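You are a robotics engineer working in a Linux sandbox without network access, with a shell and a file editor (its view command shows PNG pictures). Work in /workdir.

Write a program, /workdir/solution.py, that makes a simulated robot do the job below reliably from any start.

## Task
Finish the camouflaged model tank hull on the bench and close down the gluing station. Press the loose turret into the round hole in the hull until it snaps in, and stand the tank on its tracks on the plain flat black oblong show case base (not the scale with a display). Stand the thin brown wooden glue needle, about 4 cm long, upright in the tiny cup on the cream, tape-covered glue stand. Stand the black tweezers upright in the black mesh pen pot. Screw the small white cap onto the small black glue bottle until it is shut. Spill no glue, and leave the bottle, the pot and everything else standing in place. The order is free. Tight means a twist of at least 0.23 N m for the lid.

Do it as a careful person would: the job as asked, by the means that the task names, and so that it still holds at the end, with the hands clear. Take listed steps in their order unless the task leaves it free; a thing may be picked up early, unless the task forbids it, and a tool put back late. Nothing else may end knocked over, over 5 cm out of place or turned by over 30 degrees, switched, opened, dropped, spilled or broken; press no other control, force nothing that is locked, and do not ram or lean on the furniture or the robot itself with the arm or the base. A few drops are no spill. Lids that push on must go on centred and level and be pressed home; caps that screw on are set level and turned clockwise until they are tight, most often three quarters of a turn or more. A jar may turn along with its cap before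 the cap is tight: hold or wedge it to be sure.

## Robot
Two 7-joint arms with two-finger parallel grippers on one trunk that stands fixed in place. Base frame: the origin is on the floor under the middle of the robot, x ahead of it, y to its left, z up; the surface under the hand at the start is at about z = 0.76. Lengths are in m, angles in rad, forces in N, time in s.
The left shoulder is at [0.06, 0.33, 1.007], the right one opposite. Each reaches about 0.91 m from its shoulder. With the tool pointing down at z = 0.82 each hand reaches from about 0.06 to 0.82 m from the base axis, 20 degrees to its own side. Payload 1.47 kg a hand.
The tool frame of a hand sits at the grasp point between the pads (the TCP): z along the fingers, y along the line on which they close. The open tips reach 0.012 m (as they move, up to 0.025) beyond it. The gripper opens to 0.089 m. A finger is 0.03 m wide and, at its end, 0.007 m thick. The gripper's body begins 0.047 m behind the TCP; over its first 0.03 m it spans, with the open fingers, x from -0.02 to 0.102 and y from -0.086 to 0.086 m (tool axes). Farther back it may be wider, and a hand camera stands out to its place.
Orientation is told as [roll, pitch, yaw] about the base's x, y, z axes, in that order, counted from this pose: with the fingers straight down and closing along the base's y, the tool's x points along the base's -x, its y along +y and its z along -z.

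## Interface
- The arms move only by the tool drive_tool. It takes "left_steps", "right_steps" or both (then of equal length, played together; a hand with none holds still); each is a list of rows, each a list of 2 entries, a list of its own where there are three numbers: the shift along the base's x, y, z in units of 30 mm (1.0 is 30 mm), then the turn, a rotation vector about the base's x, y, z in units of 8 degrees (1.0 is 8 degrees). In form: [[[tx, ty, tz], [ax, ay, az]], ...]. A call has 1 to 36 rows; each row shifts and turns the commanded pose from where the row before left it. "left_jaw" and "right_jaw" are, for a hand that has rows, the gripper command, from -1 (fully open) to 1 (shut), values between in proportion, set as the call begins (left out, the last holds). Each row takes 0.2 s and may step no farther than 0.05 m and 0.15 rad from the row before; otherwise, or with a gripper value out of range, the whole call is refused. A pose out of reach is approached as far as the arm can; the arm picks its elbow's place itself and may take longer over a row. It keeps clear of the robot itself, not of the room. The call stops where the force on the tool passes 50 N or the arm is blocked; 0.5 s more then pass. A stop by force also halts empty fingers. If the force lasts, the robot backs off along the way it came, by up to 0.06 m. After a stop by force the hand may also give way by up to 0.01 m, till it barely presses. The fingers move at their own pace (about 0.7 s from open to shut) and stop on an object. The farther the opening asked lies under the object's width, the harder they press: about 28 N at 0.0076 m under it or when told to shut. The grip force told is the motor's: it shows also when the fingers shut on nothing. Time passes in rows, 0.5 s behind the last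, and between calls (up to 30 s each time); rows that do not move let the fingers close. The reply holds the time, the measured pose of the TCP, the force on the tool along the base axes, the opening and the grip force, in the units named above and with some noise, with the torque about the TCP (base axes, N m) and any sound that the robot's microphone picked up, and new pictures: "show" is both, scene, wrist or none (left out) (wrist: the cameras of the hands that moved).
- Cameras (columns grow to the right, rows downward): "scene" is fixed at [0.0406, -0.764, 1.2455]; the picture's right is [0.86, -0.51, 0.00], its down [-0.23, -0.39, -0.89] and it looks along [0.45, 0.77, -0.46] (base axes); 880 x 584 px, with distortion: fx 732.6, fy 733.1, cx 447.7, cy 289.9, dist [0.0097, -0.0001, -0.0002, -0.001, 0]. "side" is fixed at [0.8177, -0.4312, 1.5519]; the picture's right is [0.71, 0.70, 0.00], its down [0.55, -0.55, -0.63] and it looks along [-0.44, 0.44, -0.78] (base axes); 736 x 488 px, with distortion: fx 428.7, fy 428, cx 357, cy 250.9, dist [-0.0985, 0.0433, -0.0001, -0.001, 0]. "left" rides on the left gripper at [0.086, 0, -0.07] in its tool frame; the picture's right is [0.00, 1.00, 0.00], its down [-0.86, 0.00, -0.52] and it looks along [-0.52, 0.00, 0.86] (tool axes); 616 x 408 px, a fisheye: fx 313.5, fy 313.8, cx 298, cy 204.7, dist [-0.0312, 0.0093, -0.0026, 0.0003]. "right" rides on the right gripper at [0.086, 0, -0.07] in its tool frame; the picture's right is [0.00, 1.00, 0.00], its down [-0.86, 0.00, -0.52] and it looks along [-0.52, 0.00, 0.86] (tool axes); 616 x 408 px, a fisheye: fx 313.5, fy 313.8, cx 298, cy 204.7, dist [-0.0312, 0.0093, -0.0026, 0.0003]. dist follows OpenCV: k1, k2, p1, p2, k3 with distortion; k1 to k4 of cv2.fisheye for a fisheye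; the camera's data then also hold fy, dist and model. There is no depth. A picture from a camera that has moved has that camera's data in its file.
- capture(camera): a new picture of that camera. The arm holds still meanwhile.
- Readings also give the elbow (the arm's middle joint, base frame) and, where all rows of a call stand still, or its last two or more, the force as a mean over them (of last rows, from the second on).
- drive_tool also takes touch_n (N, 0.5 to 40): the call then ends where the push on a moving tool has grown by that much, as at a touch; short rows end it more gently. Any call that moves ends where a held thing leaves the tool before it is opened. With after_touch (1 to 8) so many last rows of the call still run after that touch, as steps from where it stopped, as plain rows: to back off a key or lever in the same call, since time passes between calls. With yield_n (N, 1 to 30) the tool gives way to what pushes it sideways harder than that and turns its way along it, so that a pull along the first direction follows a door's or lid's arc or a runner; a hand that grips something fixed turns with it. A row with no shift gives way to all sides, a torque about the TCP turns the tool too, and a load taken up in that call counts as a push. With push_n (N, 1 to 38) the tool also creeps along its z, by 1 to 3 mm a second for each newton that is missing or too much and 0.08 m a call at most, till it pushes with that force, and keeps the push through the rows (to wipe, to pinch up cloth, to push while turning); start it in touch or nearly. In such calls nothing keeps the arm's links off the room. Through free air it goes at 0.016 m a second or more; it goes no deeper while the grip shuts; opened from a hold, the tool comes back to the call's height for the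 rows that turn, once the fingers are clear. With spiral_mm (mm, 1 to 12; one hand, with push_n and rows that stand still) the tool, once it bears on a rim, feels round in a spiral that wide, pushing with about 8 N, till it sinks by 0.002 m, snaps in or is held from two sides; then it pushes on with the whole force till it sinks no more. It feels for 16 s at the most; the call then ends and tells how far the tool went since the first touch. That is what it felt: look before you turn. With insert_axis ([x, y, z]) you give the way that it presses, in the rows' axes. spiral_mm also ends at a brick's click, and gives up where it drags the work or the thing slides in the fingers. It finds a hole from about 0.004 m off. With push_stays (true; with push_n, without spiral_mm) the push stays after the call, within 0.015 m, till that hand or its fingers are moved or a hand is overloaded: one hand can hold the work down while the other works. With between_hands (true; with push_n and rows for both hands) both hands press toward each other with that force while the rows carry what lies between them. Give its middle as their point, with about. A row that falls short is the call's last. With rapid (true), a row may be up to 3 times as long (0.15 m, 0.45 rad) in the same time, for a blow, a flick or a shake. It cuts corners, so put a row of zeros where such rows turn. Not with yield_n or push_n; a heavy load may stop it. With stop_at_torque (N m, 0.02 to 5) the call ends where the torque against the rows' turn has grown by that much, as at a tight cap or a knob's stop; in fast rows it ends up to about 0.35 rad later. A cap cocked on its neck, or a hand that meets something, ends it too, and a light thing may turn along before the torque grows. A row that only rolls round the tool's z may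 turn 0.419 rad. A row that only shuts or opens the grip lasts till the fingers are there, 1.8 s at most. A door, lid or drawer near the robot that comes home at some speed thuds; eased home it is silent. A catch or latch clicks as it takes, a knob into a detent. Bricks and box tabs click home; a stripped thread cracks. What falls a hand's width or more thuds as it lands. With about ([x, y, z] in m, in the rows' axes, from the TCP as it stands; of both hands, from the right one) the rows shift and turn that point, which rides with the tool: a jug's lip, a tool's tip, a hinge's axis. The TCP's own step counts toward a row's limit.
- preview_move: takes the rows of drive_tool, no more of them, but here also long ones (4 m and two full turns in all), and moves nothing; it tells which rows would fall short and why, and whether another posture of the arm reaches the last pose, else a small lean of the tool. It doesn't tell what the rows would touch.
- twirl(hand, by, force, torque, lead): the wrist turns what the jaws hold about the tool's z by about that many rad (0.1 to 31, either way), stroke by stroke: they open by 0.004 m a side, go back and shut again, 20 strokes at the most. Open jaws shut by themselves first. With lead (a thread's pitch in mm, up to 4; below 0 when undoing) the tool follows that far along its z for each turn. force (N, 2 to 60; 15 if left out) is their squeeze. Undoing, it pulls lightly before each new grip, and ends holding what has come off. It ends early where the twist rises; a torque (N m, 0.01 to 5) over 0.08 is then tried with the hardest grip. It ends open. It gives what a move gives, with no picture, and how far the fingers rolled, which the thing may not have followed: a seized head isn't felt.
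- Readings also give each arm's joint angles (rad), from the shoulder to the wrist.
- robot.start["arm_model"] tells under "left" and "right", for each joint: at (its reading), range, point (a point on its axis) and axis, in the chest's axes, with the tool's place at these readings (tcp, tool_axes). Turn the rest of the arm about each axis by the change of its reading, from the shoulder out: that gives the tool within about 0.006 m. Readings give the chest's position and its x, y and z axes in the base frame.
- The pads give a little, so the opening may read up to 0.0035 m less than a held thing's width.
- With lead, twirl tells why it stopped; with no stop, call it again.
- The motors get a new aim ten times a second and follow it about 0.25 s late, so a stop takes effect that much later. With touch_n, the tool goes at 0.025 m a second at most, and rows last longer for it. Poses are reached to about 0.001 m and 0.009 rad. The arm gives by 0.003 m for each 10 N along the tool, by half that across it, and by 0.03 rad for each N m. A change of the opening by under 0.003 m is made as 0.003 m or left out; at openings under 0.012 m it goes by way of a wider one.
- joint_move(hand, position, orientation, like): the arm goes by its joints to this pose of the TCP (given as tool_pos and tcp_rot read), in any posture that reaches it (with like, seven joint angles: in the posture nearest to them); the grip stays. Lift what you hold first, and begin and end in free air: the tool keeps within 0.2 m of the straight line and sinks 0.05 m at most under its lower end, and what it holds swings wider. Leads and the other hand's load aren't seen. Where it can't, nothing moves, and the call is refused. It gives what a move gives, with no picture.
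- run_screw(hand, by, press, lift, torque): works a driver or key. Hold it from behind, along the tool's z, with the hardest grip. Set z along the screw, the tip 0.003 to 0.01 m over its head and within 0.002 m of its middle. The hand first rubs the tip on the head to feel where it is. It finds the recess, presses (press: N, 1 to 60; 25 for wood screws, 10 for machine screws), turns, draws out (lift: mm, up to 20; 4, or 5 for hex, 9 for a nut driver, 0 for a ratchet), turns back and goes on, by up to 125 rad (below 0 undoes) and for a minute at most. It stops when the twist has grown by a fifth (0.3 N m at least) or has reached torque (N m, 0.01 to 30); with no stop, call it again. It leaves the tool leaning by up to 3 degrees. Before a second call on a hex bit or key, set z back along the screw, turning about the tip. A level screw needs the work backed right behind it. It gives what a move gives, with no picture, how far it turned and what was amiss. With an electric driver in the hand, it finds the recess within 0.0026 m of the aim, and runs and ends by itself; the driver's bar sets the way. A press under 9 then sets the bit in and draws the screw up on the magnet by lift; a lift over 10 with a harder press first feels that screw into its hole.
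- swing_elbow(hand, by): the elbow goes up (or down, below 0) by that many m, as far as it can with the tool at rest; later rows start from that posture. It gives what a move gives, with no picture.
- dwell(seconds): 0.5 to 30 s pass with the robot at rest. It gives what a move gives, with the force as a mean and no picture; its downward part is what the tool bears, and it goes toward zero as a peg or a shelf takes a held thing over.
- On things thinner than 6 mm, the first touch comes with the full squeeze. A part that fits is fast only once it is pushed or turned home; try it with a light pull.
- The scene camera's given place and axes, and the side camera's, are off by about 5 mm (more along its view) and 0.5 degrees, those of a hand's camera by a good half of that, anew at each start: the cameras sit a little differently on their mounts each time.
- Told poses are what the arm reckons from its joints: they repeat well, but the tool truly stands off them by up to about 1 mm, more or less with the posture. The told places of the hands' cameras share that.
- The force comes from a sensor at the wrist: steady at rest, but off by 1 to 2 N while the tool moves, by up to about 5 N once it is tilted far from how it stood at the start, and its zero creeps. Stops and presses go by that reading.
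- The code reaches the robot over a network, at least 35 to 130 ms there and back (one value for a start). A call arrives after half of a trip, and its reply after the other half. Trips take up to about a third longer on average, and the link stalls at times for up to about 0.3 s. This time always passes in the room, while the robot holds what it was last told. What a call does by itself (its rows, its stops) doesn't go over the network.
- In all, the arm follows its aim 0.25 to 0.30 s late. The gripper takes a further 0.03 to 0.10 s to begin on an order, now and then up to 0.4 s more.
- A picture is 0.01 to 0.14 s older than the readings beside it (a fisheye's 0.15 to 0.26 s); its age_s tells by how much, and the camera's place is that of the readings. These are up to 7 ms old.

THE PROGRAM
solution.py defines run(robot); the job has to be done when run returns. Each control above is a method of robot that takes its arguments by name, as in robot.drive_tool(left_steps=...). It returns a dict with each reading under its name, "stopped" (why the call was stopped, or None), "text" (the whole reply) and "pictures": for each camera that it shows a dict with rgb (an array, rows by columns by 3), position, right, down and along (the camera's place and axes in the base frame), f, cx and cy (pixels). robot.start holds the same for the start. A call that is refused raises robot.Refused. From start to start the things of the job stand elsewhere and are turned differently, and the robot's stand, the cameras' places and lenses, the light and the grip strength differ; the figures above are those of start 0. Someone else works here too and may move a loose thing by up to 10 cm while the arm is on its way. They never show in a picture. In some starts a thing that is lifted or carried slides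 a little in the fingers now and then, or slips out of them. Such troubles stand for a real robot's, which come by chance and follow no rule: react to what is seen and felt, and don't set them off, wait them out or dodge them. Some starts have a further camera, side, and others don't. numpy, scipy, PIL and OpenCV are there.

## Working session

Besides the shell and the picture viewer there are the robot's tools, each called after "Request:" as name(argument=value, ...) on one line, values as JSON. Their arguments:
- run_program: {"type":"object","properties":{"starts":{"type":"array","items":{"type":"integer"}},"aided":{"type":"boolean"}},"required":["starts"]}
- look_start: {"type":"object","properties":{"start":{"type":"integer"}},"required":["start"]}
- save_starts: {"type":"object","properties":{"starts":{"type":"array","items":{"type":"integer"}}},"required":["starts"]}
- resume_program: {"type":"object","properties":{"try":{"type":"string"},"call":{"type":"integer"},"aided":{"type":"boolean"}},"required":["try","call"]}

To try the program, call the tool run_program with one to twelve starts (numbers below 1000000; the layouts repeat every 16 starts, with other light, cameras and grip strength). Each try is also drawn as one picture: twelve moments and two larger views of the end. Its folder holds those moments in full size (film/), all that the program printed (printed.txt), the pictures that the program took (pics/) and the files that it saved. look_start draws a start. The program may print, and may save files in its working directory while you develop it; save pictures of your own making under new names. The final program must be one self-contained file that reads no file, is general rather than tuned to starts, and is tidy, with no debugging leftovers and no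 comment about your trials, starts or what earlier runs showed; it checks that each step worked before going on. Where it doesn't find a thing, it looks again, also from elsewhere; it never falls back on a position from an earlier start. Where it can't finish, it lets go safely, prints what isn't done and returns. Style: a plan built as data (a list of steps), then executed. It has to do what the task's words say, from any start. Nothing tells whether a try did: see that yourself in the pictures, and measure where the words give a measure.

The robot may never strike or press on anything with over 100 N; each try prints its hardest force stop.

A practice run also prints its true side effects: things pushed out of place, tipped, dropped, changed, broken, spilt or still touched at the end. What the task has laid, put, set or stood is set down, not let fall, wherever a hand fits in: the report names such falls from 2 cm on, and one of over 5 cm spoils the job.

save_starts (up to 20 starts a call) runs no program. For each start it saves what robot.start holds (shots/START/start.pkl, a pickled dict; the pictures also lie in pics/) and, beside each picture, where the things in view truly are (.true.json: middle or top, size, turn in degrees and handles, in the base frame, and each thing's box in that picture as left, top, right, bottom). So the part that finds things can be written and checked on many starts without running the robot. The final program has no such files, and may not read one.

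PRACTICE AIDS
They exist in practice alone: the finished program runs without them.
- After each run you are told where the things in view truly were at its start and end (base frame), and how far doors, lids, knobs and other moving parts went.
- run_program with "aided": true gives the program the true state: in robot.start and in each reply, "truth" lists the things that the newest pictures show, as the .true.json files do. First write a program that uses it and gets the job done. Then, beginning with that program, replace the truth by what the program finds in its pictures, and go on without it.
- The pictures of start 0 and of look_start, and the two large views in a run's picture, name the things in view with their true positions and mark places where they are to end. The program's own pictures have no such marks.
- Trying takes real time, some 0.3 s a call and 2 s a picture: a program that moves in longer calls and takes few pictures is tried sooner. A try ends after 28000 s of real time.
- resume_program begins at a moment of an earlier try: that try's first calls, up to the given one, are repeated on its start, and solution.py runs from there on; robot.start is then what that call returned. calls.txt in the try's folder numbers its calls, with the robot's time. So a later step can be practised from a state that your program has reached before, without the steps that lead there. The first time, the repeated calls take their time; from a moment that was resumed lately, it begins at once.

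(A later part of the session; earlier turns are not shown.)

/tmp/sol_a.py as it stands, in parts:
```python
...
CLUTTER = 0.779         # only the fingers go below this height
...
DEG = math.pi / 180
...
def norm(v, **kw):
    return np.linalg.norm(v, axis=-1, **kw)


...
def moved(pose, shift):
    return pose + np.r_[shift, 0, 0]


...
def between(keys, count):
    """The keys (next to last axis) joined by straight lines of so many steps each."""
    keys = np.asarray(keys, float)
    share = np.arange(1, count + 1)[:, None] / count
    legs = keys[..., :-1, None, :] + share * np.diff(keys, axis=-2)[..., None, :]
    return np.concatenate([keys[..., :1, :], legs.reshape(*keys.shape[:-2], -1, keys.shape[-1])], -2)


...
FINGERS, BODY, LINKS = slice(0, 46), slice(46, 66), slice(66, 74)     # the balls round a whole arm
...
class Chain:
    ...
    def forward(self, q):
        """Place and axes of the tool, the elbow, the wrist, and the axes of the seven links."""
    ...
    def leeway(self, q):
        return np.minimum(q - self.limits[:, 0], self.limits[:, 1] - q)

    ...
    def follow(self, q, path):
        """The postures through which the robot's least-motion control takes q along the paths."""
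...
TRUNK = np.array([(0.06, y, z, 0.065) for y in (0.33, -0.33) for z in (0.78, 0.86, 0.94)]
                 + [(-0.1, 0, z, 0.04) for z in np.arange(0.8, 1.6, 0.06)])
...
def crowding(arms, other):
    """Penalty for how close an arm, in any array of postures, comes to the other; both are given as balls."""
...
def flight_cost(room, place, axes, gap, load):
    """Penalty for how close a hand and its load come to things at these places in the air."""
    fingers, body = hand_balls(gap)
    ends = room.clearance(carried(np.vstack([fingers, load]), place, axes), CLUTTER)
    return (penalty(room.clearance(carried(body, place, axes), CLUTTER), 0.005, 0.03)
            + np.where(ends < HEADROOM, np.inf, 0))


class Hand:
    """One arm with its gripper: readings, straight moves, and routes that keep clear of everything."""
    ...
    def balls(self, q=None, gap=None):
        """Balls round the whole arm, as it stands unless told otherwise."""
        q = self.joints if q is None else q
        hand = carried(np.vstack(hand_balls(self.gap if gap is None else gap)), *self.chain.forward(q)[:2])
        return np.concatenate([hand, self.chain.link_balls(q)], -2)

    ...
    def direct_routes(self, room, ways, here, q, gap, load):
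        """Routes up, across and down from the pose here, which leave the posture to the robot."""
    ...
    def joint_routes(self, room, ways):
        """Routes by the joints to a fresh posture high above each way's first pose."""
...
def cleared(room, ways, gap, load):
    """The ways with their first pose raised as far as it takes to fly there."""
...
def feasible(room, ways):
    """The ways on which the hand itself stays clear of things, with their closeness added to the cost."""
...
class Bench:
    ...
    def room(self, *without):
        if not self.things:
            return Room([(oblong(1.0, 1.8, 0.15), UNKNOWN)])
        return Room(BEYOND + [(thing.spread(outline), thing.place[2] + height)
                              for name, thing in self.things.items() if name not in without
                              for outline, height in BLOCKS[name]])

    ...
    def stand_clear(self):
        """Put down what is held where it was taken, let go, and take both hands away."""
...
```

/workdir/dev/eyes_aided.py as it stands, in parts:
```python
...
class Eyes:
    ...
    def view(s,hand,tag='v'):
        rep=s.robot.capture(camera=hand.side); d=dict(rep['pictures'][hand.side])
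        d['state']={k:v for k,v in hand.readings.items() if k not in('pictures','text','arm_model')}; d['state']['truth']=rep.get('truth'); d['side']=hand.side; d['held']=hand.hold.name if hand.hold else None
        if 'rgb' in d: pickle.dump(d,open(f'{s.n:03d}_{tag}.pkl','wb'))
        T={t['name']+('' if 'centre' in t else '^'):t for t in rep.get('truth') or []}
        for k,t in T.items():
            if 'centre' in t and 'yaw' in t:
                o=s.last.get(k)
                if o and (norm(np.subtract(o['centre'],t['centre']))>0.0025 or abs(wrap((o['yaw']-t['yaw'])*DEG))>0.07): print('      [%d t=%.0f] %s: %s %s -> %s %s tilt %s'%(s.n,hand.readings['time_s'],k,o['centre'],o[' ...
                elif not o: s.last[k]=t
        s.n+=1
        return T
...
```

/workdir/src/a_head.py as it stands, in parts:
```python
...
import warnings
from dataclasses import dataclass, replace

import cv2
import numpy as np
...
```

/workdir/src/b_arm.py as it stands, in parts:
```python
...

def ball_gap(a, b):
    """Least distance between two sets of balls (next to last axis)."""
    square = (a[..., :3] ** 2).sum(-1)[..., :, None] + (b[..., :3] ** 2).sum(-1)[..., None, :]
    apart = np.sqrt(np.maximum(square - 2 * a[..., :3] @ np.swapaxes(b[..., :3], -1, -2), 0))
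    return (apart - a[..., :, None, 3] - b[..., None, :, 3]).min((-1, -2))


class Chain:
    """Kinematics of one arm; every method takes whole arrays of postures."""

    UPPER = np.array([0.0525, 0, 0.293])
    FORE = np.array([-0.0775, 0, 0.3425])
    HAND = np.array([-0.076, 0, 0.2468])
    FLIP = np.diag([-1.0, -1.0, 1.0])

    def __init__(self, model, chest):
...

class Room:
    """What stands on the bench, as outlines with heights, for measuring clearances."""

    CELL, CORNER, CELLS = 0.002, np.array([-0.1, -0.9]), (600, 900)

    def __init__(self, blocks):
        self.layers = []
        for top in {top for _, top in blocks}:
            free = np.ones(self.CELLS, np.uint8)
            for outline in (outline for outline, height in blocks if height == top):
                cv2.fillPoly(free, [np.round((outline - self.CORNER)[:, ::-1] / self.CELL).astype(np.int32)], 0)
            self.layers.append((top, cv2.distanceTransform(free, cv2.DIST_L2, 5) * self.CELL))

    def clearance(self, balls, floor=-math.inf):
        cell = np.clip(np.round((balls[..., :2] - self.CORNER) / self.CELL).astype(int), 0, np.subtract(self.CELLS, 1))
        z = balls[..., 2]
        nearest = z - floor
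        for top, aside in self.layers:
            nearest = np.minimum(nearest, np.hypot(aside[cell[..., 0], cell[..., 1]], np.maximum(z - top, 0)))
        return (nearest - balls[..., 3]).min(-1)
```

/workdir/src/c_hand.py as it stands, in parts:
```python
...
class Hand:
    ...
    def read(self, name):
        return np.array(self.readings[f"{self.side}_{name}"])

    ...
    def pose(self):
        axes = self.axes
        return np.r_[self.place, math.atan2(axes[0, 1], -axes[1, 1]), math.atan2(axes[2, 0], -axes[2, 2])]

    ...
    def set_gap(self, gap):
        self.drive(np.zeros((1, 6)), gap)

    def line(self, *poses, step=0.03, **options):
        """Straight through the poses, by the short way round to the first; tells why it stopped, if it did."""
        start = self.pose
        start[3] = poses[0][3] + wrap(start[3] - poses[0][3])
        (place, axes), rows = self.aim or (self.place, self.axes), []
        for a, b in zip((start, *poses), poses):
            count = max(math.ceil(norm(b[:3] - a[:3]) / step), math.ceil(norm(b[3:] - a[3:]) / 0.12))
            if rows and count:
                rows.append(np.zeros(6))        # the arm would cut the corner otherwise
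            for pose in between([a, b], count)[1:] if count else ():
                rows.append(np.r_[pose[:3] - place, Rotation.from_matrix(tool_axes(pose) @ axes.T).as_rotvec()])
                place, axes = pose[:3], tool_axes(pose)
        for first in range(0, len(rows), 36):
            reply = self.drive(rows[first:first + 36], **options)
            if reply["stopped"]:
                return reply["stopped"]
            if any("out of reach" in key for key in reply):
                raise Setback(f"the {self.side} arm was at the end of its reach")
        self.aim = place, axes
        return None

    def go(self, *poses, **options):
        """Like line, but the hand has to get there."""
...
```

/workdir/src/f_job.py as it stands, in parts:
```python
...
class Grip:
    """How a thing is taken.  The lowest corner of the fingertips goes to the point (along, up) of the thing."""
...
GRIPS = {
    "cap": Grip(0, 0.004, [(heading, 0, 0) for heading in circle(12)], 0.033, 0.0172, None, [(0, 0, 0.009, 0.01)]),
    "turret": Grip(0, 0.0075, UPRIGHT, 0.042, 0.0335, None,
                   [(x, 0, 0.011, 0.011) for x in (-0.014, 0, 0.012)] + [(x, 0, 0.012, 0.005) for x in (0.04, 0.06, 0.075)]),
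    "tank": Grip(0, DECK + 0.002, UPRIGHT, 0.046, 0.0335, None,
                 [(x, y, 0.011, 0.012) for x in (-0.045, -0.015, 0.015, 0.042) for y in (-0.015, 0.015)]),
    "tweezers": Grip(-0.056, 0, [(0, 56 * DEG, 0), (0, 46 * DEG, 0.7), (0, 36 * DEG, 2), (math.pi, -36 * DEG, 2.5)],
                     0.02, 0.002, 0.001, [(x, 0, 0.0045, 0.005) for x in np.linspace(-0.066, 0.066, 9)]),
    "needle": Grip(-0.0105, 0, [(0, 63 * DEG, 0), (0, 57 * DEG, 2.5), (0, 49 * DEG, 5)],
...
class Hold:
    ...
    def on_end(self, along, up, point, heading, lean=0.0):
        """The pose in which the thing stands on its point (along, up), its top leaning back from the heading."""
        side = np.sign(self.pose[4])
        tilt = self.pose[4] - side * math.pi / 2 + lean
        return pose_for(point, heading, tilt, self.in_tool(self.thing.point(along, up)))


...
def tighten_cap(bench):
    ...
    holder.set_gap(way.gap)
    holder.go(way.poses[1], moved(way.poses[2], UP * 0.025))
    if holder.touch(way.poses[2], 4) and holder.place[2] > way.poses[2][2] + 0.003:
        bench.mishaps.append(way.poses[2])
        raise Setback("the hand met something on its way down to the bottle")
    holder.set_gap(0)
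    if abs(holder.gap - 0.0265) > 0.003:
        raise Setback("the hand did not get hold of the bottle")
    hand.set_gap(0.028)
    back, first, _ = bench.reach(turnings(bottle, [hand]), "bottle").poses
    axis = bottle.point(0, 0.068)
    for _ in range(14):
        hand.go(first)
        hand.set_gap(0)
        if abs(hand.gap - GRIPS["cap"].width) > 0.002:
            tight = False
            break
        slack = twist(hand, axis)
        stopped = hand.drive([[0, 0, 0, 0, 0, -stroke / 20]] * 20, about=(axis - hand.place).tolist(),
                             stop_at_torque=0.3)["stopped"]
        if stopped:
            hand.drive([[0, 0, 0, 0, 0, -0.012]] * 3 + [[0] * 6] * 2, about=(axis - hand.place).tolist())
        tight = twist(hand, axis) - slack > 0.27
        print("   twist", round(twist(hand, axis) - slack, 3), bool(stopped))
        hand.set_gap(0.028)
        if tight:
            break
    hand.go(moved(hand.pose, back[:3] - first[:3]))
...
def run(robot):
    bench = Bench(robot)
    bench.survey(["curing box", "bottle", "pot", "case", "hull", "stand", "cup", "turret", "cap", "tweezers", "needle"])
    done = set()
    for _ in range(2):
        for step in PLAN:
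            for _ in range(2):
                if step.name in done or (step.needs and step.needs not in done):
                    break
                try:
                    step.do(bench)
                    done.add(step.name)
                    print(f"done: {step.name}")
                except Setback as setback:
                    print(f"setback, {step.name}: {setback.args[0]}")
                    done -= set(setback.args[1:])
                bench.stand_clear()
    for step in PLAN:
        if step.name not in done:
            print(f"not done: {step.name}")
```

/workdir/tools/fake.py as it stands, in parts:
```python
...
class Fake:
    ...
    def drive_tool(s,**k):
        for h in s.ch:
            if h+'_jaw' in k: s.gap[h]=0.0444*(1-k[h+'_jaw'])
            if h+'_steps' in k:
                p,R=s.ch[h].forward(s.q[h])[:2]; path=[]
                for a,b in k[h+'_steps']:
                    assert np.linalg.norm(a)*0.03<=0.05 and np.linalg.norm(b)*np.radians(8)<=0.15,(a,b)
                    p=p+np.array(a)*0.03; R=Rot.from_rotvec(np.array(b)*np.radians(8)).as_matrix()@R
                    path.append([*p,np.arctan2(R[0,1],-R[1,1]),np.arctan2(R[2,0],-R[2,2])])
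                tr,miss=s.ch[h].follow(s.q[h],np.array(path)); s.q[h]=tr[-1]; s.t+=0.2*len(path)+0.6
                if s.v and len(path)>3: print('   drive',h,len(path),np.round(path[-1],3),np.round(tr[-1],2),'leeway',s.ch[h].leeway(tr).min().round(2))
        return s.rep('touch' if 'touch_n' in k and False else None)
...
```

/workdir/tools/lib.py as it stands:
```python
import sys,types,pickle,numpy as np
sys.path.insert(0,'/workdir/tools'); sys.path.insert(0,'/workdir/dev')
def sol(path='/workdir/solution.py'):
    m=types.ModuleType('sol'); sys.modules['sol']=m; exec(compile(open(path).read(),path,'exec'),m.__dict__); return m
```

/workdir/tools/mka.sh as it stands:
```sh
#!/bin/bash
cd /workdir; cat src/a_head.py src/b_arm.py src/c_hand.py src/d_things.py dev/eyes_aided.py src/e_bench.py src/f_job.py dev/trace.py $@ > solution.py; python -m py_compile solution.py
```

```bash
cd /workdir && python - <<'E'
s=open('src/f_job.py').read()
s=s.replace('''Grip(-0.056, 0, [(0, 56 * DEG, 0), (0, 46 * DEG, 0.7), (0, 36 * DEG, 2), (math.pi, -36 * DEG, 2.5)],
                     0.02,''','''Grip(-0.056, 0, [(0, tilt * DEG, 0) for tilt in (50, 38, 25, 12, 0)]
                     + [(math.pi, -tilt * DEG, 0) for tilt in (25, 12, 0)],
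                     0.02,''')
s=s.replace('''        side = np.sign(self.pose[4])
''','''        side = np.sign(math.cos(self.pose[3] - self.thing.angle))
''')
s=s.replace('''    for _ in range(14):
        hand.go(first)
        hand.set_gap(0)
        if abs(hand.gap - GRIPS["cap"].width) > 0.002:
            tight = False
            break
''','''    hand.go(first)
    for _ in range(14):
        hand.set_gap(0)
        if abs(hand.gap - GRIPS["cap"].width) > 0.002:
            tight = False
            hand.set_gap(0.028)
            break
''').replace('''        hand.set_gap(0.028)
        if tight:
            break
    hand.go(moved(hand.pose, back[:3] - first[:3]))
''','''        hand.set_gap(0.028)
        hand.go(first)
        if tight:
            break
    hand.go(back)
''')
s=s.replace('''                bench.stand_clear()
''','''                try:
                    bench.stand_clear()
                except Setback as setback:
                    print(f"setback on standing clear: {setback}")
''')
open('src/f_job.py','w').write(s)
s=open('src/c_hand.py').read()
s=s.replace('''    def line(self, *poses, step=0.03, **options):
        """Straight through the poses, by the short way round to the first; tells why it stopped, if it did."""
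''','''    def line(self, *poses, step=None, **options):
        """Straight through the poses, by the short way round to the first; tells why it stopped, if it did."""
        step = step or (0.03 if self.hold else 0.04)
''').replace('norm(b[3:] - a[3:]) / 0.12','norm(b[3:] - a[3:]) / 0.13')
open('src/c_hand.py','w').write(s)
s=open('tools/fake.py').read()
s=s.replace("p=p+np.array(a)*0.03; R=Rot.from_rotvec(np.array(b)*np.radians(8)).as_matrix()@R","D=Rot.from_rotvec(np.array(b)*np.radians(8)).as_matrix(); p=p+np.array(a)*0.03+ab-D@ab; ab=D@ab; R=D@R")
s=s.replace("path=[]\n","path=[]; ab=np.array(k.get('about',[0.,0,0]))\n")
s=s.replace("tr,miss=s.ch[h].follow(s.q[h],np.array(path));","tr,miss=s.ch[h].follow(s.q[h],np.array(path+path[-1:]*2));")
open('tools/fake.py','w').write(s)
s=open('dev/eyes_aided.py').read()
s=s.replace("if 'centre' in t and 'yaw' in t:","if 'centre' in t and 'yaw' in t and not any(w in k for w in('wheel','stowage','hatch','scrap','card')):")
open('dev/eyes_aided.py','w').write(s)
E
tools/mka.sh; cat > /tmp/prof.py <<'E'
import cProfile,pstats,sys
sys.argv=['x']; sys.path.insert(0,'/workdir/tools')
import fake2
cProfile.run('fake2.run(2)','/tmp/p.out'); pstats.Stats('/tmp/p.out').sort_stats('cumtime').print_stats(28)
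E
OMP_NUM_THREADS=1 python /tmp/prof.py | grep -v "reach ()" | cut -c1-170 | tail -75
```

```text
done: set the cap on the bottle
   reach ('bottle',) left [0.489  0.1177 0.8757] [270.  31.] -> [0.489  0.0926 0.8021] [270.  65.] cost 0.0 cpu 3.6 t 66
   touch True [0.489  0.0926 0.8021] [-90.  65.] aim z 0.8021 F [0 0 0] gap 0.04
   shut left 0.0265 [0.489  0.0926 0.8021] [-90.  65.] F [0 0 0]
   reach ('bottle',) right [0.5023 0.0436 0.8816] [290. -45.] -> [0.4878 0.0768 0.8463] [250. -45.] cost 0.0 cpu 8.1 t 76
   shut right 0.0172 [0.4902 0.0768 0.8463] [-70. -45.] F [0 0 0]
   twist 0.3 False
done: screw the cap tight
   reach ('hull',) left [0.4191 0.0779 0.8407] [225.  31.] ->  cost 0.2 cpu 0.4 t 102
   reach ('turret',) left [0.6233 0.2668 0.8297] [ 1. 31.] -> [0.661  0.2675 0.7967] [1. 0.] cost 0.0 cpu 1.0 t 109
   touch True [0.661  0.2675 0.7967] [1. 0.] aim z 0.7967 F [0 0 0] gap 0.042
   shut left 0.0335 [0.661  0.2675 0.7967] [1. 0.] F [0 0 0]
   reach ('hull',) left [0.3925 0.0513 0.8287] [-5.  0.] -> [0.3925 0.0513 0.8207] [-5.  0.] cost 0.0 cpu 0.3 t 119
   touch True [0.3925 0.0513 0.7967] [-5. -0.] aim z 0.7967 F [0 0 0] gap 0.0335
   press 'snap' [0.3925 0.0513 0.7967] [-5. -0.] F [0 0 0]
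done: press the turret into the hull
   reach ('case',) right [0.2774 0.1644 0.8257] [45. 31.] ->  cost 0.0 cpu 0.4 t 137
   reach ('tank',) right [0.355  0.0546 0.8257] [-5. 31.] -> [0.3925 0.0513 0.8092] [-5.  0.] cost 0.0 cpu 0.5 t 139
   touch True [0.3925 0.0513 0.8092] [-5. -0.] aim z 0.8092 F [0 0 0] gap 0.04599999999999999
   shut right 0.0335 [0.3925 0.0513 0.8092] [-5. -0.] F [0 0 0]
   reach ('case',) right [0.304  0.191  0.8432] [-13.  -0.] -> [0.304  0.191  0.8212] [-13.  -0.] cost 0.1 cpu 0.3 t 148
   touch True [0.304  0.191  0.8162] [-13.  -0.] aim z 0.8162 F [0 0 0] gap 0.0335
done: stand the tank on the show case base
   reach ('pot',) right [ 0.5804 -0.2324  0.8707] [315.  31.] ->  cost 0.5 cpu 0.3 t 166
   reach ('tweezers',) right [ 0.3062 -0.2634  0.8257] [-18.  31.] -> [ 0.2975 -0.2605  0.7877] [-18.  12.] cost 0.0 cpu 1.9 t 179
   touch True [ 0.2975 -0.2605  0.7837] [-18.  12.] aim z 0.7837 F [0 0 0] gap 0.020000000000000004
   shut right 0.002 [ 0.2975 -0.2605  0.7827] [-18.  12.] F [0 0 0]
   reach ('pot',) right [ 0.6102 -0.2646  0.996 ] [120. -66.] -> [ 0.6157 -0.2741  0.882 ] [120. -66.] cost 0.0 cpu 0.6 t 201
   touch True [ 0.6157 -0.2741  0.872 ] [120. -66.] aim z 0.8720 F [0 0 0] gap 0.002
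done: stand the tweezers in the pen pot
   reach ('cup',) right [ 0.381  -0.0787  0.8447] [90. 31.] ->  cost 0.0 cpu 0.4 t 221
   reach ('needle',) right [0.2853 0.125  0.8357] [ 0. 31.] -> [0.2994 0.125  0.7861] [ 0. 57.] cost 6.4 cpu 0.9 t 230
   touch True [0.2994 0.125  0.7821] [ 0. 57.] aim z 0.7821 F [0 0 0] gap 0.013500000000000002
   shut right 0.0035 [0.2994 0.125  0.7791] [ 0. 57.] F [0 0 0]
   reach ('cup',) right [ 0.3991 -0.041   0.8541] [  0. -33.] -> [ 0.3991 -0.041   0.8221] [  0. -33.] cost 0.0 cpu 0.9 t 241
done: stand the needle in the glue cup
START 2 cpu 40 calls 138 jmoves 27 time 250
Sun Dec 27 11:25:30 2026    /tmp/p.out

         6010909 function calls (6010054 primitive calls) in 40.346 seconds

   Ordered by: cumulative time
   List reduced from 795 to 28 due to restriction <28>

   ncalls  tottime  percall  cumtime  percall filename:lineno(function)
     37/1    0.002    0.000   40.352   40.352 {built-in method builtins.exec}
        1    0.000    0.000   40.352   40.352 <string>:1(<module>)
        1    0.000    0.000   40.352   40.352 /workdir/tools/fake2.py:6(run)
        1    0.007    0.007   40.228   40.228 /workdir/solution.py:1092(run)
       43    0.059    0.001   33.088    0.769 /workdir/solution.py:694(plan)
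       43    0.025    0.001   29.637    0.689 /workdir/solution.py:539(plan_routes)
       38    0.002    0.000   26.965    0.710 /workdir/solution.py:1120(reach)
       38    0.008    0.000   26.938    0.709 /workdir/solution.py:703(reach)
      133    0.024    0.000   18.774    0.141 /workdir/solution.py:431(rated)
        5    0.001    0.000   18.045    3.609 /workdir/solution.py:878(carry)
        1    0.011    0.011   16.728   16.728 /workdir/solution.py:948(tighten_cap)
       82    0.174    0.002   16.725    0.204 /workdir/solution.py:440(direct_routes)
      140    0.163    0.001   13.860    0.099 /workdir/solution.py:416(arm_cost)
      990   10.666    0.011   11.720    0.012 /workdir/solution.py:137(ball_gap)
       51    0.028    0.001   11.136    0.218 /workdir/solution.py:458(joint_routes)
       11    0.001    0.000   10.614    0.965 /workdir/solution.py:751(approach)
       33    0.009    0.000    9.408    0.285 /workdir/solution.py:880(onward)
      142    0.109    0.001    8.263    0.058 /workdir/solution.py:297(crowding)
      194    0.011    0.000    8.160    0.042 /workdir/solution.py:687(room)
      194    0.963    0.005    8.120    0.042 /workdir/solution.py:247(__init__)
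     2346    0.050    0.000    7.044    0.003 /workdir/solution.py:307(flight_cost)
     1521    6.907    0.005    6.907    0.005 {distanceTransform}
     7256    6.138    0.001    6.747    0.001 /workdir/solution.py:255(clearance)
        1    0.000    0.000    5.680    5.680 /workdir/solution.py:1044(stand_tweezers)
      242    0.878    0.004    5.531    0.023 /workdir/solution.py:215(follow)
        1    0.000    0.000    4.275    4.275 /workdir/solution.py:927(set_cap)
       16    0.001    0.000    3.357    0.210 /workdir/solution.py:710(park)
        1    0.000    0.000    3.343    3.343 /workdir/solution.py:1061(stand_needle)
```

```bash
cd /workdir && python - <<'E'
s=open('src/b_arm.py').read()
old=s[s.index('def ball_gap'):s.index('class Chain')]
s=s.replace(old,'''def ball_gap(a, b):
    """Least distance between two sets of balls (next to last axis)."""
    a, b = a.astype(np.float32), b.astype(np.float32)
    apart = a[..., :3] @ np.swapaxes(-2 * b[..., :3], -1, -2)
    apart += (a[..., :3] ** 2).sum(-1)[..., :, None]
    apart += (b[..., :3] ** 2).sum(-1)[..., None, :] + 1e-6
    np.sqrt(apart, out=apart)
    apart -= a[..., :, None, 3]
    apart -= b[..., None, :, 3]
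    return apart.reshape(*apart.shape[:-2], apart.shape[-2] * apart.shape[-1]).min(-1)


''')
old=s[s.index('class Room'):]
s=s.replace(old,'''class Room:
    """What stands on the bench, as outlines with heights, for measuring clearances."""

    CELL, CORNER, CELLS = 0.002, np.array([-0.1, -0.9]), (600, 900)

    def __init__(self, blocks):
        cells = {}
        for outline, top in blocks:
            corners = np.round((outline - self.CORNER)[:, ::-1] / self.CELL).astype(np.int32)
            cells.setdefault(top, []).append(corners.tobytes())
        self.layers = [(np.float32(top), self.distances(*outlines)) for top, outlines in cells.items()]

    @staticmethod
    @lru_cache(32)
    def distances(*outlines):
        """For each cell, the square of the level distance to the nearest of the outlines."""
        free = np.ones(Room.CELLS, np.uint8)
        for outline in outlines:
            cv2.fillPoly(free, [np.frombuffer(outline, np.int32).reshape(-1, 2)], 0)
        return (cv2.distanceTransform(free, cv2.DIST_L2, 5).ravel() * np.float32(Room.CELL)) ** 2

    def clearance(self, balls, floor=-1.0):
        cell = np.clip(np.round((balls[..., :2] - self.CORNER) / self.CELL).astype(int), 0, np.subtract(self.CELLS, 1))
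        cell, z = cell[..., 0] * self.CELLS[1] + cell[..., 1], balls[..., 2].astype(np.float32)
        square = np.full_like(z, np.inf)
        for top, aside in self.layers:
            np.minimum(square, aside[cell] + np.maximum(z - top, 0) ** 2, out=square)
        return (np.minimum(np.sqrt(square), z - floor) - balls[..., 3]).min(-1)
''')
open('src/b_arm.py','w').write(s)
s=open('src/a_head.py').read()
s=s.replace('from dataclasses import dataclass, replace\n','from dataclasses import dataclass, replace\nfrom functools import lru_cache\n')
open('src/a_head.py','w').write(s)
E
tools/mka.sh; (OMP_NUM_THREADS=1 python tools/fake2.py 0 1 2 3 4 5 6 7 > /tmp/fa.txt 2>&1 &) ; OMP_NUM_THREADS=1 python tools/fake2.py 8 9 10 11 12 13 14 15 > /tmp/fb.txt 2>&1; sleep 15; grep -h "START\|setback\|not done\|Error" /tmp/fa.txt /tmp/fb.txt; grep -h "reach ('needle\|reach ('tweezers" /tmp/fa.txt /tmp/fb.txt | cut -c1-150
```

```text
START 0 cpu 14 calls 148 jmoves 35 time 257
setback, stand the tweezers in the pen pot: no arm can get there
setback, stand the tweezers in the pen pot: no arm can get there
START 1 cpu 19 calls 144 jmoves 32 time 253
START 2 cpu 15 calls 138 jmoves 27 time 250
START 3 cpu 16 calls 130 jmoves 20 time 224
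setback, stand the tweezers in the pen pot: no arm can get there
setback, stand the tweezers in the pen pot: no arm can get there
setback, stand the tweezers in the pen pot: no arm can get there
setback, stand the tweezers in the pen pot: no arm can get there
not done: stand the tweezers in the pen pot
START 4 cpu 25 calls 197 jmoves 35 time 344
setback, stand the tweezers in the pen pot: no arm can get there
setback, stand the tweezers in the pen pot: no arm can get there
setback, stand the tweezers in the pen pot: no arm can get there
setback, stand the tweezers in the pen pot: no arm can get there
not done: stand the tweezers in the pen pot
START 5 cpu 21 calls 196 jmoves 35 time 349
setback, screw the cap tight: no arm can get there
setback, screw the cap tight: no arm can get there
setback, screw the cap tight: no arm can get there
setback, screw the cap tight: no arm can get there
not done: screw the cap tight
START 6 cpu 33 calls 165 jmoves 29 time 280
START 7 cpu 15 calls 138 jmoves 27 time 243
setback, stand the tweezers in the pen pot: no arm can get there
setback, stand the tweezers in the pen pot: no arm can get there
setback, stand the tweezers in the pen pot: no arm can get there
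setback, stand the tweezers in the pen pot: no arm can get there
not done: stand the tweezers in the pen pot
START 8 cpu 17 calls 224 jmoves 58 time 381
setback on standing clear: the arm has no free way
setback, screw the cap tight: the arm has no free way
setback on standing clear: the arm has no free way
setback, screw the cap tight: the arm has no free way
setback on standing clear: the arm has no free way
setback on standing clear: the arm has no free way
setback on standing clear: the arm has no free way
setback, stand the tweezers in the pen pot: the arm has no free way
setback on standing clear: the arm has no free way
setback, stand the tweezers in the pen pot: the arm has no free way
setback on standing clear: the arm has no free way
setback on standing clear: the arm has no free way
setback, screw the cap tight: the arm has no free way
setback on standing clear: the arm has no free way
setback, screw the cap tight: no arm can get there
setback on standing clear: the arm has no free way
setback, stand the tweezers in the pen pot: no arm can get there
setback on standing clear: the arm has no free way
setback, stand the tweezers in the pen pot: no arm can get there
setback on standing clear: the arm has no free way
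not done: screw the cap tight
not done: stand the tweezers in the pen pot
START 9 cpu 36 calls 227 jmoves 13 time 278
START 10 cpu 16 calls 155 jmoves 40 time 271
setback, stand the tank on the show case base: no arm can get there
setback, stand the tank on the show case base: no arm can get there
setback, stand the tweezers in the pen pot: no arm can get there
setback, stand the tweezers in the pen pot: no arm can get there
setback, stand the tank on the show case base: no arm can get there
setback, stand the tank on the show case base: no arm can get there
setback, stand the tweezers in the pen pot: no arm can get there
setback, stand the tweezers in the pen pot: no arm can get there
not done: stand the tank on the show case base
not done: stand the tweezers in the pen pot
START 11 cpu 34 calls 293 jmoves 80 time 502
START 12 cpu 21 calls 137 jmoves 26 time 243
START 13 cpu 13 calls 164 jmoves 49 time 289
setback, stand the tank on the show case base: no arm can get there
setback, stand the tank on the show case base: no arm can get there
setback, stand the tank on the show case base: no arm can get there
START 14 cpu 19 calls 200 jmoves 47 time 339
START 15 cpu 10 calls 130 jmoves 20 time 228
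   reach ('tweezers',) right [ 0.2481 -0.2549  0.8257] [-65.  31.] -> [ 0.2415 -0.2408  0.7891] [-65.  25.] cost 0.0 cpu 1.0 t 186
   reach ('needle',) right [0.2353 0.125  0.8307] [ 0. 31.] -> [0.2468 0.125  0.7846] [ 0. 63.] cost 2.2 cpu 0.2 t 234
   reach ('needle',) right [0.2353 0.075  0.8257] [ 0. 31.] -> [0.2468 0.075  0.7846] [ 0. 63.] cost 0.3 cpu 0.6 t 175
   reach ('tweezers',) right [ 0.2218 -0.2093  0.8257] [82. 31.] -> [ 0.2205 -0.2183  0.7877] [82. 12.] cost 0.0 cpu 0.3 t 209
   reach ('tweezers',) right [ 0.3062 -0.2634  0.8257] [-18.  31.] -> [ 0.2975 -0.2605  0.7877] [-18.  12.] cost 0.0 cpu 0.6 t 179
   reach ('needle',) right [0.2853 0.125  0.8357] [ 0. 31.] -> [0.2994 0.125  0.7861] [ 0. 57.] cost 6.4 cpu 0.2 t 230
   reach ('tweezers',) left [ 0.2322 -0.0847  0.8257] [262.  31.] -> [ 0.2192 -0.1775  0.7852] [262.   0.] cost 0.0 cpu 0.4 t 161
   reach ('needle',) right [0.2353 0.125  0.8257] [ 0. 31.] -> [0.2468 0.125  0.7846] [ 0. 63.] cost 0.3 cpu 0.3 t 201
   reach ('tweezers',) right [ 0.3555 -0.2633  0.8257] [175.  31.] -> [ 0.3776 -0.2652  0.789 ] [175.  38.] cost 0.0 cpu 2.8 t 177
   reach ('tweezers',) right [ 0.3555 -0.2633  0.8257] [175.  31.] -> [ 0.371  -0.2646  0.7891] [175.  25.] cost 0.0 cpu 0.7 t 238
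   reach ('needle',) right [0.2853 0.125  0.8257] [ 0. 31.] -> [0.2968 0.125  0.7846] [ 0. 63.] cost 0.3 cpu 0.3 t 265
   reach ('tweezers',) right [ 0.3555 -0.2633  0.8257] [175.  31.] -> [ 0.371  -0.2646  0.7891] [175.  25.] cost 0.0 cpu 0.7 t 304
   reach ('tweezers',) right [ 0.3555 -0.2633  0.8257] [175.  31.] -> [ 0.3646 -0.2641  0.7877] [175.  12.] cost 0.0 cpu 0.5 t 329
   reach ('tweezers',) right [ 0.3299 -0.2059  0.8257] [-115.   31.] -> [ 0.3338 -0.1976  0.7877] [-115.   12.] cost 0.0 cpu 0.6 t 170
   reach ('tweezers',) right [ 0.3299 -0.2059  0.8257] [-115.   31.] -> [ 0.3377 -0.1892  0.7852] [-115.    0.] cost 0.0 cpu 0.4 t 240
   reach ('needle',) left [0.2853 0.175  0.8357] [ 0. 31.] -> [0.2994 0.175  0.7861] [ 0. 57.] cost 8.3 cpu 0.3 t 273
   reach ('tweezers',) right [ 0.3299 -0.2059  0.8257] [-115.   31.] -> [ 0.3377 -0.1892  0.7852] [-115.    0.] cost 0.0 cpu 0.4 t 309
   reach ('tweezers',) right [ 0.3299 -0.2059  0.8257] [-115.   31.] -> [ 0.3377 -0.1892  0.7852] [-115.    0.] cost 0.0 cpu 0.4 t 333
   reach ('tweezers',) right [ 0.2822 -0.0347  0.8257] [262.  31.] -> [ 0.2692 -0.1275  0.7852] [262.   0.] cost 0.0 cpu 0.8 t 172
   reach ('needle',) left [0.2853 0.175  0.8257] [ 0. 31.] -> [0.2994 0.175  0.7861] [ 0. 57.] cost 2.5 cpu 0.3 t 220
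   reach ('tweezers',) left [ 0.2322 -0.0847  0.8257] [262.  31.] -> [ 0.2192 -0.1775  0.7852] [262.   0.] cost 0.0 cpu 0.2 t 173
   reach ('needle',) right [0.2353 0.125  0.8257] [ 0. 31.] -> [0.2468 0.125  0.7846] [ 0. 63.] cost 0.3 cpu 0.3 t 220
   reach ('tweezers',) right [ 0.2644 -0.2762  0.8257] [-30.  31.] -> [ 0.2565 -0.2716  0.7877] [-30.  12.] cost 0.0 cpu 0.4 t 183
   reach ('tweezers',) right [ 0.2644 -0.2762  0.8257] [-30.  31.] -> [ 0.2565 -0.2716  0.7877] [-30.  12.] cost 0.0 cpu 0.3 t 256
   reach ('needle',) right [0.2853 0.125  0.8257] [ 0. 31.] -> [0.2968 0.125  0.7846] [ 0. 63.] cost 0.3 cpu 0.4 t 291
   reach ('tweezers',) right [ 0.2644 -0.2762  0.8257] [-30.  31.] -> [ 0.2565 -0.2716  0.7877] [-30.  12.] cost 0.0 cpu 0.2 t 333
   reach ('tweezers',) right [ 0.2644 -0.2762  0.8257] [-30.  31.] -> [ 0.2565 -0.2716  0.7877] [-30.  12.] cost 0.0 cpu 0.3 t 366
   reach ('needle',) left [0.2853 0.125  0.8257] [ 0. 31.] -> [0.2994 0.125  0.7861] [ 0. 57.] cost 2.5 cpu 0.4 t 228
   reach ('tweezers',) left [ 0.2322 -0.0347  0.8257] [262.  31.] -> [ 0.2192 -0.1275  0.7852] [262.   0.] cost 0.0 cpu 0.7 t 186
   reach ('needle',) left [0.2353 0.175  0.8257] [ 0. 31.] -> [0.2494 0.175  0.7861] [ 0. 57.] cost 2.5 cpu 0.3 t 240
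   reach ('tweezers',) right [ 0.222  -0.2671  0.8257] [-58.  31.] -> [ 0.2138 -0.2539  0.7891] [-58.  25.] cost 0.0 cpu 0.8 t 222
   reach ('tweezers',) right [ 0.222  -0.2671  0.8257] [-58.  31.] -> [ 0.2138 -0.2539  0.7891] [-58.  25.] cost 0.0 cpu 0.3 t 292
   reach ('needle',) right [0.2353 0.125  0.8257] [ 0. 31.] -> [0.2468 0.125  0.7846] [ 0. 63.] cost 0.3 cpu 0.5 t 326
   reach ('tweezers',) right [ 0.222  -0.2671  0.8257] [-58.  31.] -> [ 0.2138 -0.2539  0.7891] [-58.  25.] cost 0.0 cpu 0.3 t 453
   reach ('tweezers',) right [ 0.222  -0.2671  0.8257] [-58.  31.] -> [ 0.2138 -0.2539  0.7891] [-58.  25.] cost 0.0 cpu 0.3 t 483
   reach ('tweezers',) right [ 0.2471 -0.1775  0.8257] [126.  31.] -> [ 0.2602 -0.1954  0.789 ] [126.  38.] cost 0.0 cpu 2.5 t 180
   reach ('needle',) right [0.2353 0.125  0.8257] [ 0. 31.] -> [0.2468 0.125  0.7846] [ 0. 63.] cost 0.3 cpu 0.6 t 220
   reach ('tweezers',) right [ 0.2819 -0.2495  0.8257] [-10.  31.] -> [ 0.2666 -0.2468  0.7891] [-10.  25.] cost 0.0 cpu 0.5 t 196
   reach ('needle',) left [0.2353 0.175  0.8257] [ 0. 31.] -> [0.2494 0.175  0.7861] [ 0. 57.] cost 2.5 cpu 0.3 t 258
   reach ('tweezers',) right [ 0.1977 -0.1715  0.8257] [-85.  31.] -> [ 0.1964 -0.156   0.7891] [-85.  25.] cost 0.0 cpu 0.9 t 196
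   reach ('needle',) left [0.2353 0.175  0.8257] [ 0. 31.] -> [0.2494 0.175  0.7861] [ 0. 57.] cost 2.5 cpu 0.3 t 243
   reach ('tweezers',) right [ 0.2747 -0.2635  0.8257] [-85.  31.] -> [ 0.2728 -0.2414  0.789 ] [-85.  38.] cost 0.0 cpu 0.4 t 173
   reach ('needle',) right [0.2353 0.125  0.8257] [ 0. 31.] -> [0.2468 0.125  0.7846] [ 0. 63.] cost 0.3 cpu 0.2 t 205
```

```bash
cd /workdir && cat > dev/why.py <<'E'

def _why():
    p0=plan_routes
    def why_trails(hand,room,trails,miss,gap):
        balls=hand.balls(trails,gap); body,links=balls[...,BODY,:],balls[...,LINKS,:]
        c={'miss':miss>0.004,'room':(room.clearance(links[...,1:,:],CLUTTER)<0.01).any(-1),
           'trunk':(ball_gap(np.concatenate([balls[...,:LINKS.start:3,:],links[...,2:,:]],-2),TRUNK)<0).any(-1),'self':(ball_gap(body,links[...,:4,:])<0).any(-1),
           'limit':(hand.chain.leeway(trails).min(-1)<0.12).any(-1),'other':np.isinf(crowding(balls,hand.other.balls())).any(-1)}
        print('        rated',len(trails),{k:int(v.sum()) for k,v in c.items()},'ok',int((~np.any(list(c.values()),0)).sum()))
    def plan(room,work_room,ways,then=None):
        try: return p0(room,work_room,ways,then)
        except Setback:
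            for hand in dict.fromkeys(w.hand for w in ways):
                a=[w for w in ways if w.hand is hand]; b=cleared(room,a,hand.gap,hand.load); c=feasible(work_room,b)
                print('     WHY',hand.side,'ways',len(a),'cleared',len(b),'feasible',len(c),'q',np.round(hand.joints,2),'pose',np.round(hand.pose,3))
                def rated(room,routes,postures,keys):
                    if not routes: print('        no routes'); return []
                    t,m=hand.chain.follow(np.array(postures),between(keys,12)); why_trails(hand,room,t,m,max(r.way.gap for r in routes)); return []
                hand.rated=rated; hand.direct_routes(room,c,hand.pose,hand.joints,hand.gap,hand.load); hand.joint_routes(room,c); del hand.rated
            raise
    globals()['plan_routes']=plan
_why()
E
tools/mka.sh dev/why.py; for s in 4 5 11 6; do OMP_NUM_THREADS=1 python tools/fake2.py $s > /tmp/f$s.txt 2>&1; echo START $s; grep -B4 -A3 -m1 WHY /tmp/f$s.txt | cut -c1-220; done; OMP_NUM_THREADS=1 python tools/fake2.py 9 > /tmp/f9.txt 2>&1;  grep -B8 -m1 "setback" /tmp/f9.txt | cut -c1-200
```

```text
START 4
   touch True [ 0.3776 -0.2652  0.785 ] [175.  38.] aim z 0.7850 F [0 0 0] gap 0.020000000000000004
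   shut right 0.002 [ 0.3776 -0.2652  0.784 ] [175.  38.] F [0 0 0]
   reach ('pot',) right [ 0.645  -0.195   1.0091] [180. -40.] -> [ 0.656  -0.195   0.8951] [180. -40.] cost 0.0 cpu 0.3 t 186
   touch True [ 0.656  -0.195   0.8851] [180. -40.] aim z 0.8851 F [0 0 0] gap 0.002
     WHY right ways 3 cleared 3 feasible 3 q [-1.58 -1.25  1.53  2.06  1.68  0.86  2.48] pose [ 0.656 -0.195  0.935 -3.142 -0.698]
        rated 5 {'miss': 5, 'room': 5, 'trunk': 5, 'self': 4, 'limit': 5, 'other': 3} ok 0
        no routes
setback, stand the tweezers in the pen pot: no arm can get there
START 5
   touch True [ 0.3338 -0.1976  0.7837] [-115.   12.] aim z 0.7837 F [0 0 0] gap 0.020000000000000004
   shut right 0.002 [ 0.3338 -0.1976  0.7827] [-115.   12.] F [0 0 0]
   reach ('pot',) right [ 0.6434 -0.186   0.996 ] [180. -66.] -> [ 0.6544 -0.186   0.882 ] [180. -66.] cost 0.0 cpu 0.1 t 188
   touch True [ 0.6544 -0.186   0.872 ] [-180.  -66.] aim z 0.8720 F [0 0 0] gap 0.002
     WHY right ways 3 cleared 3 feasible 3 q [-0.14  0.59  0.69  2.25  0.67 -0.99  2.55] pose [ 0.654 -0.186  0.922 -3.142 -1.152]
        rated 5 {'miss': 5, 'room': 5, 'trunk': 4, 'self': 4, 'limit': 5, 'other': 0} ok 0
        no routes
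setback, stand the tweezers in the pen pot: no arm can get there
START 11
   touch True [0.3308 0.0866 0.8092] [104.   0.] aim z 0.8092 F [0 0 0] gap 0.04599999999999999
   shut right 0.0335 [0.3308 0.0866 0.8092] [104.   0.] F [0 0 0]
   reach ('case',) right [0.254  0.244  0.8432] [-5.  0.] -> [0.254  0.244  0.8212] [-5.  0.] cost 0.1 cpu 0.1 t 151
   touch True [0.254  0.244  0.8162] [-5.  0.] aim z 0.8162 F [0 0 0] gap 0.0335
     WHY right ways 3 cleared 3 feasible 3 q [ 1.15  0.56  0.12  1.58 -0.08  1.01  1.38] pose [ 0.254  0.244  0.866 -0.087  0.   ]
        rated 5 {'miss': 2, 'room': 0, 'trunk': 2, 'self': 0, 'limit': 2, 'other': 4} ok 0
        rated 12 {'miss': 4, 'room': 0, 'trunk': 3, 'self': 0, 'limit': 1, 'other': 12} ok 0
setback, stand the tank on the show case base: no arm can get there
START 6
   reach () right [ 0.3  -0.44  1.12] [225.  31.] ->  cost 0.0 cpu 0.1 t 55
   reach ('bottle',) right [ 0.3768 -0.224   0.8757] [330.  31.] -> [ 0.4012 -0.2381  0.8039] [330.  58.] cost 0.0 cpu 1.4 t 59
   touch True [ 0.4017 -0.2382  0.8039] [-30.  58.] aim z 0.8039 F [0 0 0] gap 0.04
   shut right 0.0265 [ 0.4017 -0.2382  0.8039] [-30.  58.] F [0 0 0]
     WHY left ways 144 cleared 144 feasible 116 q [ 0.78 -0.61 -0.95  1.87 -0.11  2.06 -2.36] pose [ 0.3    0.44   1.12  -2.356  0.541]
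        rated 211 {'miss': 211, 'room': 86, 'trunk': 100, 'self': 76, 'limit': 157, 'other': 208} ok 0
        rated 284 {'miss': 63, 'room': 25, 'trunk': 37, 'self': 12, 'limit': 71, 'other': 284} ok 0
setback, screw the cap tight: no arm can get there
   reach ('bottle',) right [ 0.555  -0.2007  0.8357] [90. 31.] ->  cost 0.1 cpu 0.1 t 29
   reach ('cap',) right [ 0.53   -0.2577  0.8557] [90. 31.] -> [ 0.53   -0.22    0.7892] [90.  0.] cost 0.4 cpu 0.6 t 30
   touch True [ 0.5301 -0.2197  0.79  ] [90. -0.] aim z 0.7892 F [0 0 0] gap 0.033
   shut right 0.0172 [ 0.5301 -0.2197  0.79  ] [90. -0.] F [0 0 0]
   reach ('bottle',) right [ 0.5547 -0.1629  0.883 ] [180.  -0.] -> [ 0.5547 -0.1629  0.855 ] [-15.  -0.] cost 0.0 cpu 0.3 t 40
   touch True [ 0.5547 -0.1629  0.843 ] [-180.   -0.] aim z 0.8430 F [0 0 0] gap 0.0172
   press 'snap' [ 0.5547 -0.1629  0.843 ] [-15.  -0.] F [0 0 0]
done: set the cap on the bottle
setback on standing clear: the arm has no free way
```

```bash
cd /workdir && cat >> dev/why.py <<'E'
def _why2():
    k0=Hand.swing_keys
    def sk(self,room,start,goal):
        r=k0(self,room,start,goal)
        if r is None:
            t=between(np.array([start,goal]),30); balls=self.balls(t,self.gap); body,links=balls[...,BODY,:],balls[...,LINKS,:]
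            print('     SWING',np.round(start,2),np.round(goal,2),'flight',np.isinf(flight_cost(room,*self.chain.forward(t)[:2],self.gap,self.load)).sum(),
              'room',(room.clearance(links[...,1:,:],CLUTTER)<0.01).sum(),'trunk',(ball_gap(np.concatenate([balls[...,:LINKS.start:3,:],links[...,2:,:]],-2),TRUNK)<0).sum(),'self',(ball_gap(body,links[...,:4,:])<0).sum(),
              'limit',(self.chain.leeway(t).min(-1)<0.12).sum(),'other',np.isinf(crowding(balls,self.other.balls())).sum())
        return r
    Hand.swing_keys=sk
_why2()
E
tools/mka.sh dev/why.py; OMP_NUM_THREADS=1 python tools/fake2.py 9 > /tmp/f9.txt 2>&1;  grep -B8 -m1 "setback" /tmp/f9.txt | cut -c1-220
```

```text
     SWING [ 2.38 -1.12 -1.31  1.66 -1.09  1.76 -5.01] [ 1.03 -0.85 -0.99  1.86 -0.23  2.11 -2.11] flight 0 room 0 trunk 0 self 0 limit 22 other 0
     SWING [ 2.38 -1.12 -1.31  1.66 -1.09  1.76 -5.01] [-1.57 -0.54  0.53  2.02  0.54  2.07 -2.59] flight 0 room 0 trunk 0 self 0 limit 26 other 0
     SWING [ 2.38 -1.12 -1.31  1.66 -1.09  1.76 -5.01] [-0.95 -0.77  0.    2.33  0.54  1.67 -1.7 ] flight 0 room 0 trunk 0 self 0 limit 19 other 0
     SWING [ 2.38 -1.12 -1.31  1.66 -1.09  1.76 -5.01] [-0.21 -0.9  -0.41  2.36  0.2   1.47 -1.29] flight 0 room 0 trunk 0 self 0 limit 17 other 0
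     SWING [ 2.38 -1.12 -1.31  1.66 -1.09  1.76 -5.01] [ 0.66 -0.98 -0.84  2.08 -0.13  1.79 -1.52] flight 0 room 0 trunk 0 self 0 limit 18 other 0
     SWING [ 2.38 -1.12 -1.31  1.66 -1.09  1.76 -5.01] [-1.71 -0.88  0.4   2.27  0.78  2.   -2.06] flight 0 room 0 trunk 0 self 0 limit 22 other 0
     SWING [ 2.38 -1.12 -1.31  1.66 -1.09  1.76 -5.01] [-0.04 -0.47  0.01  2.08 -0.41  1.9   2.26] flight 0 room 0 trunk 0 self 0 limit 9 other 0
     SWING [ 2.38 -1.12 -1.31  1.66 -1.09  1.76 -5.01] [-0.73 -1.13  0.    2.56  0.36  1.3  -0.75] flight 0 room 0 trunk 0 self 0 limit 15 other 0
setback on standing clear: the arm has no free way
```

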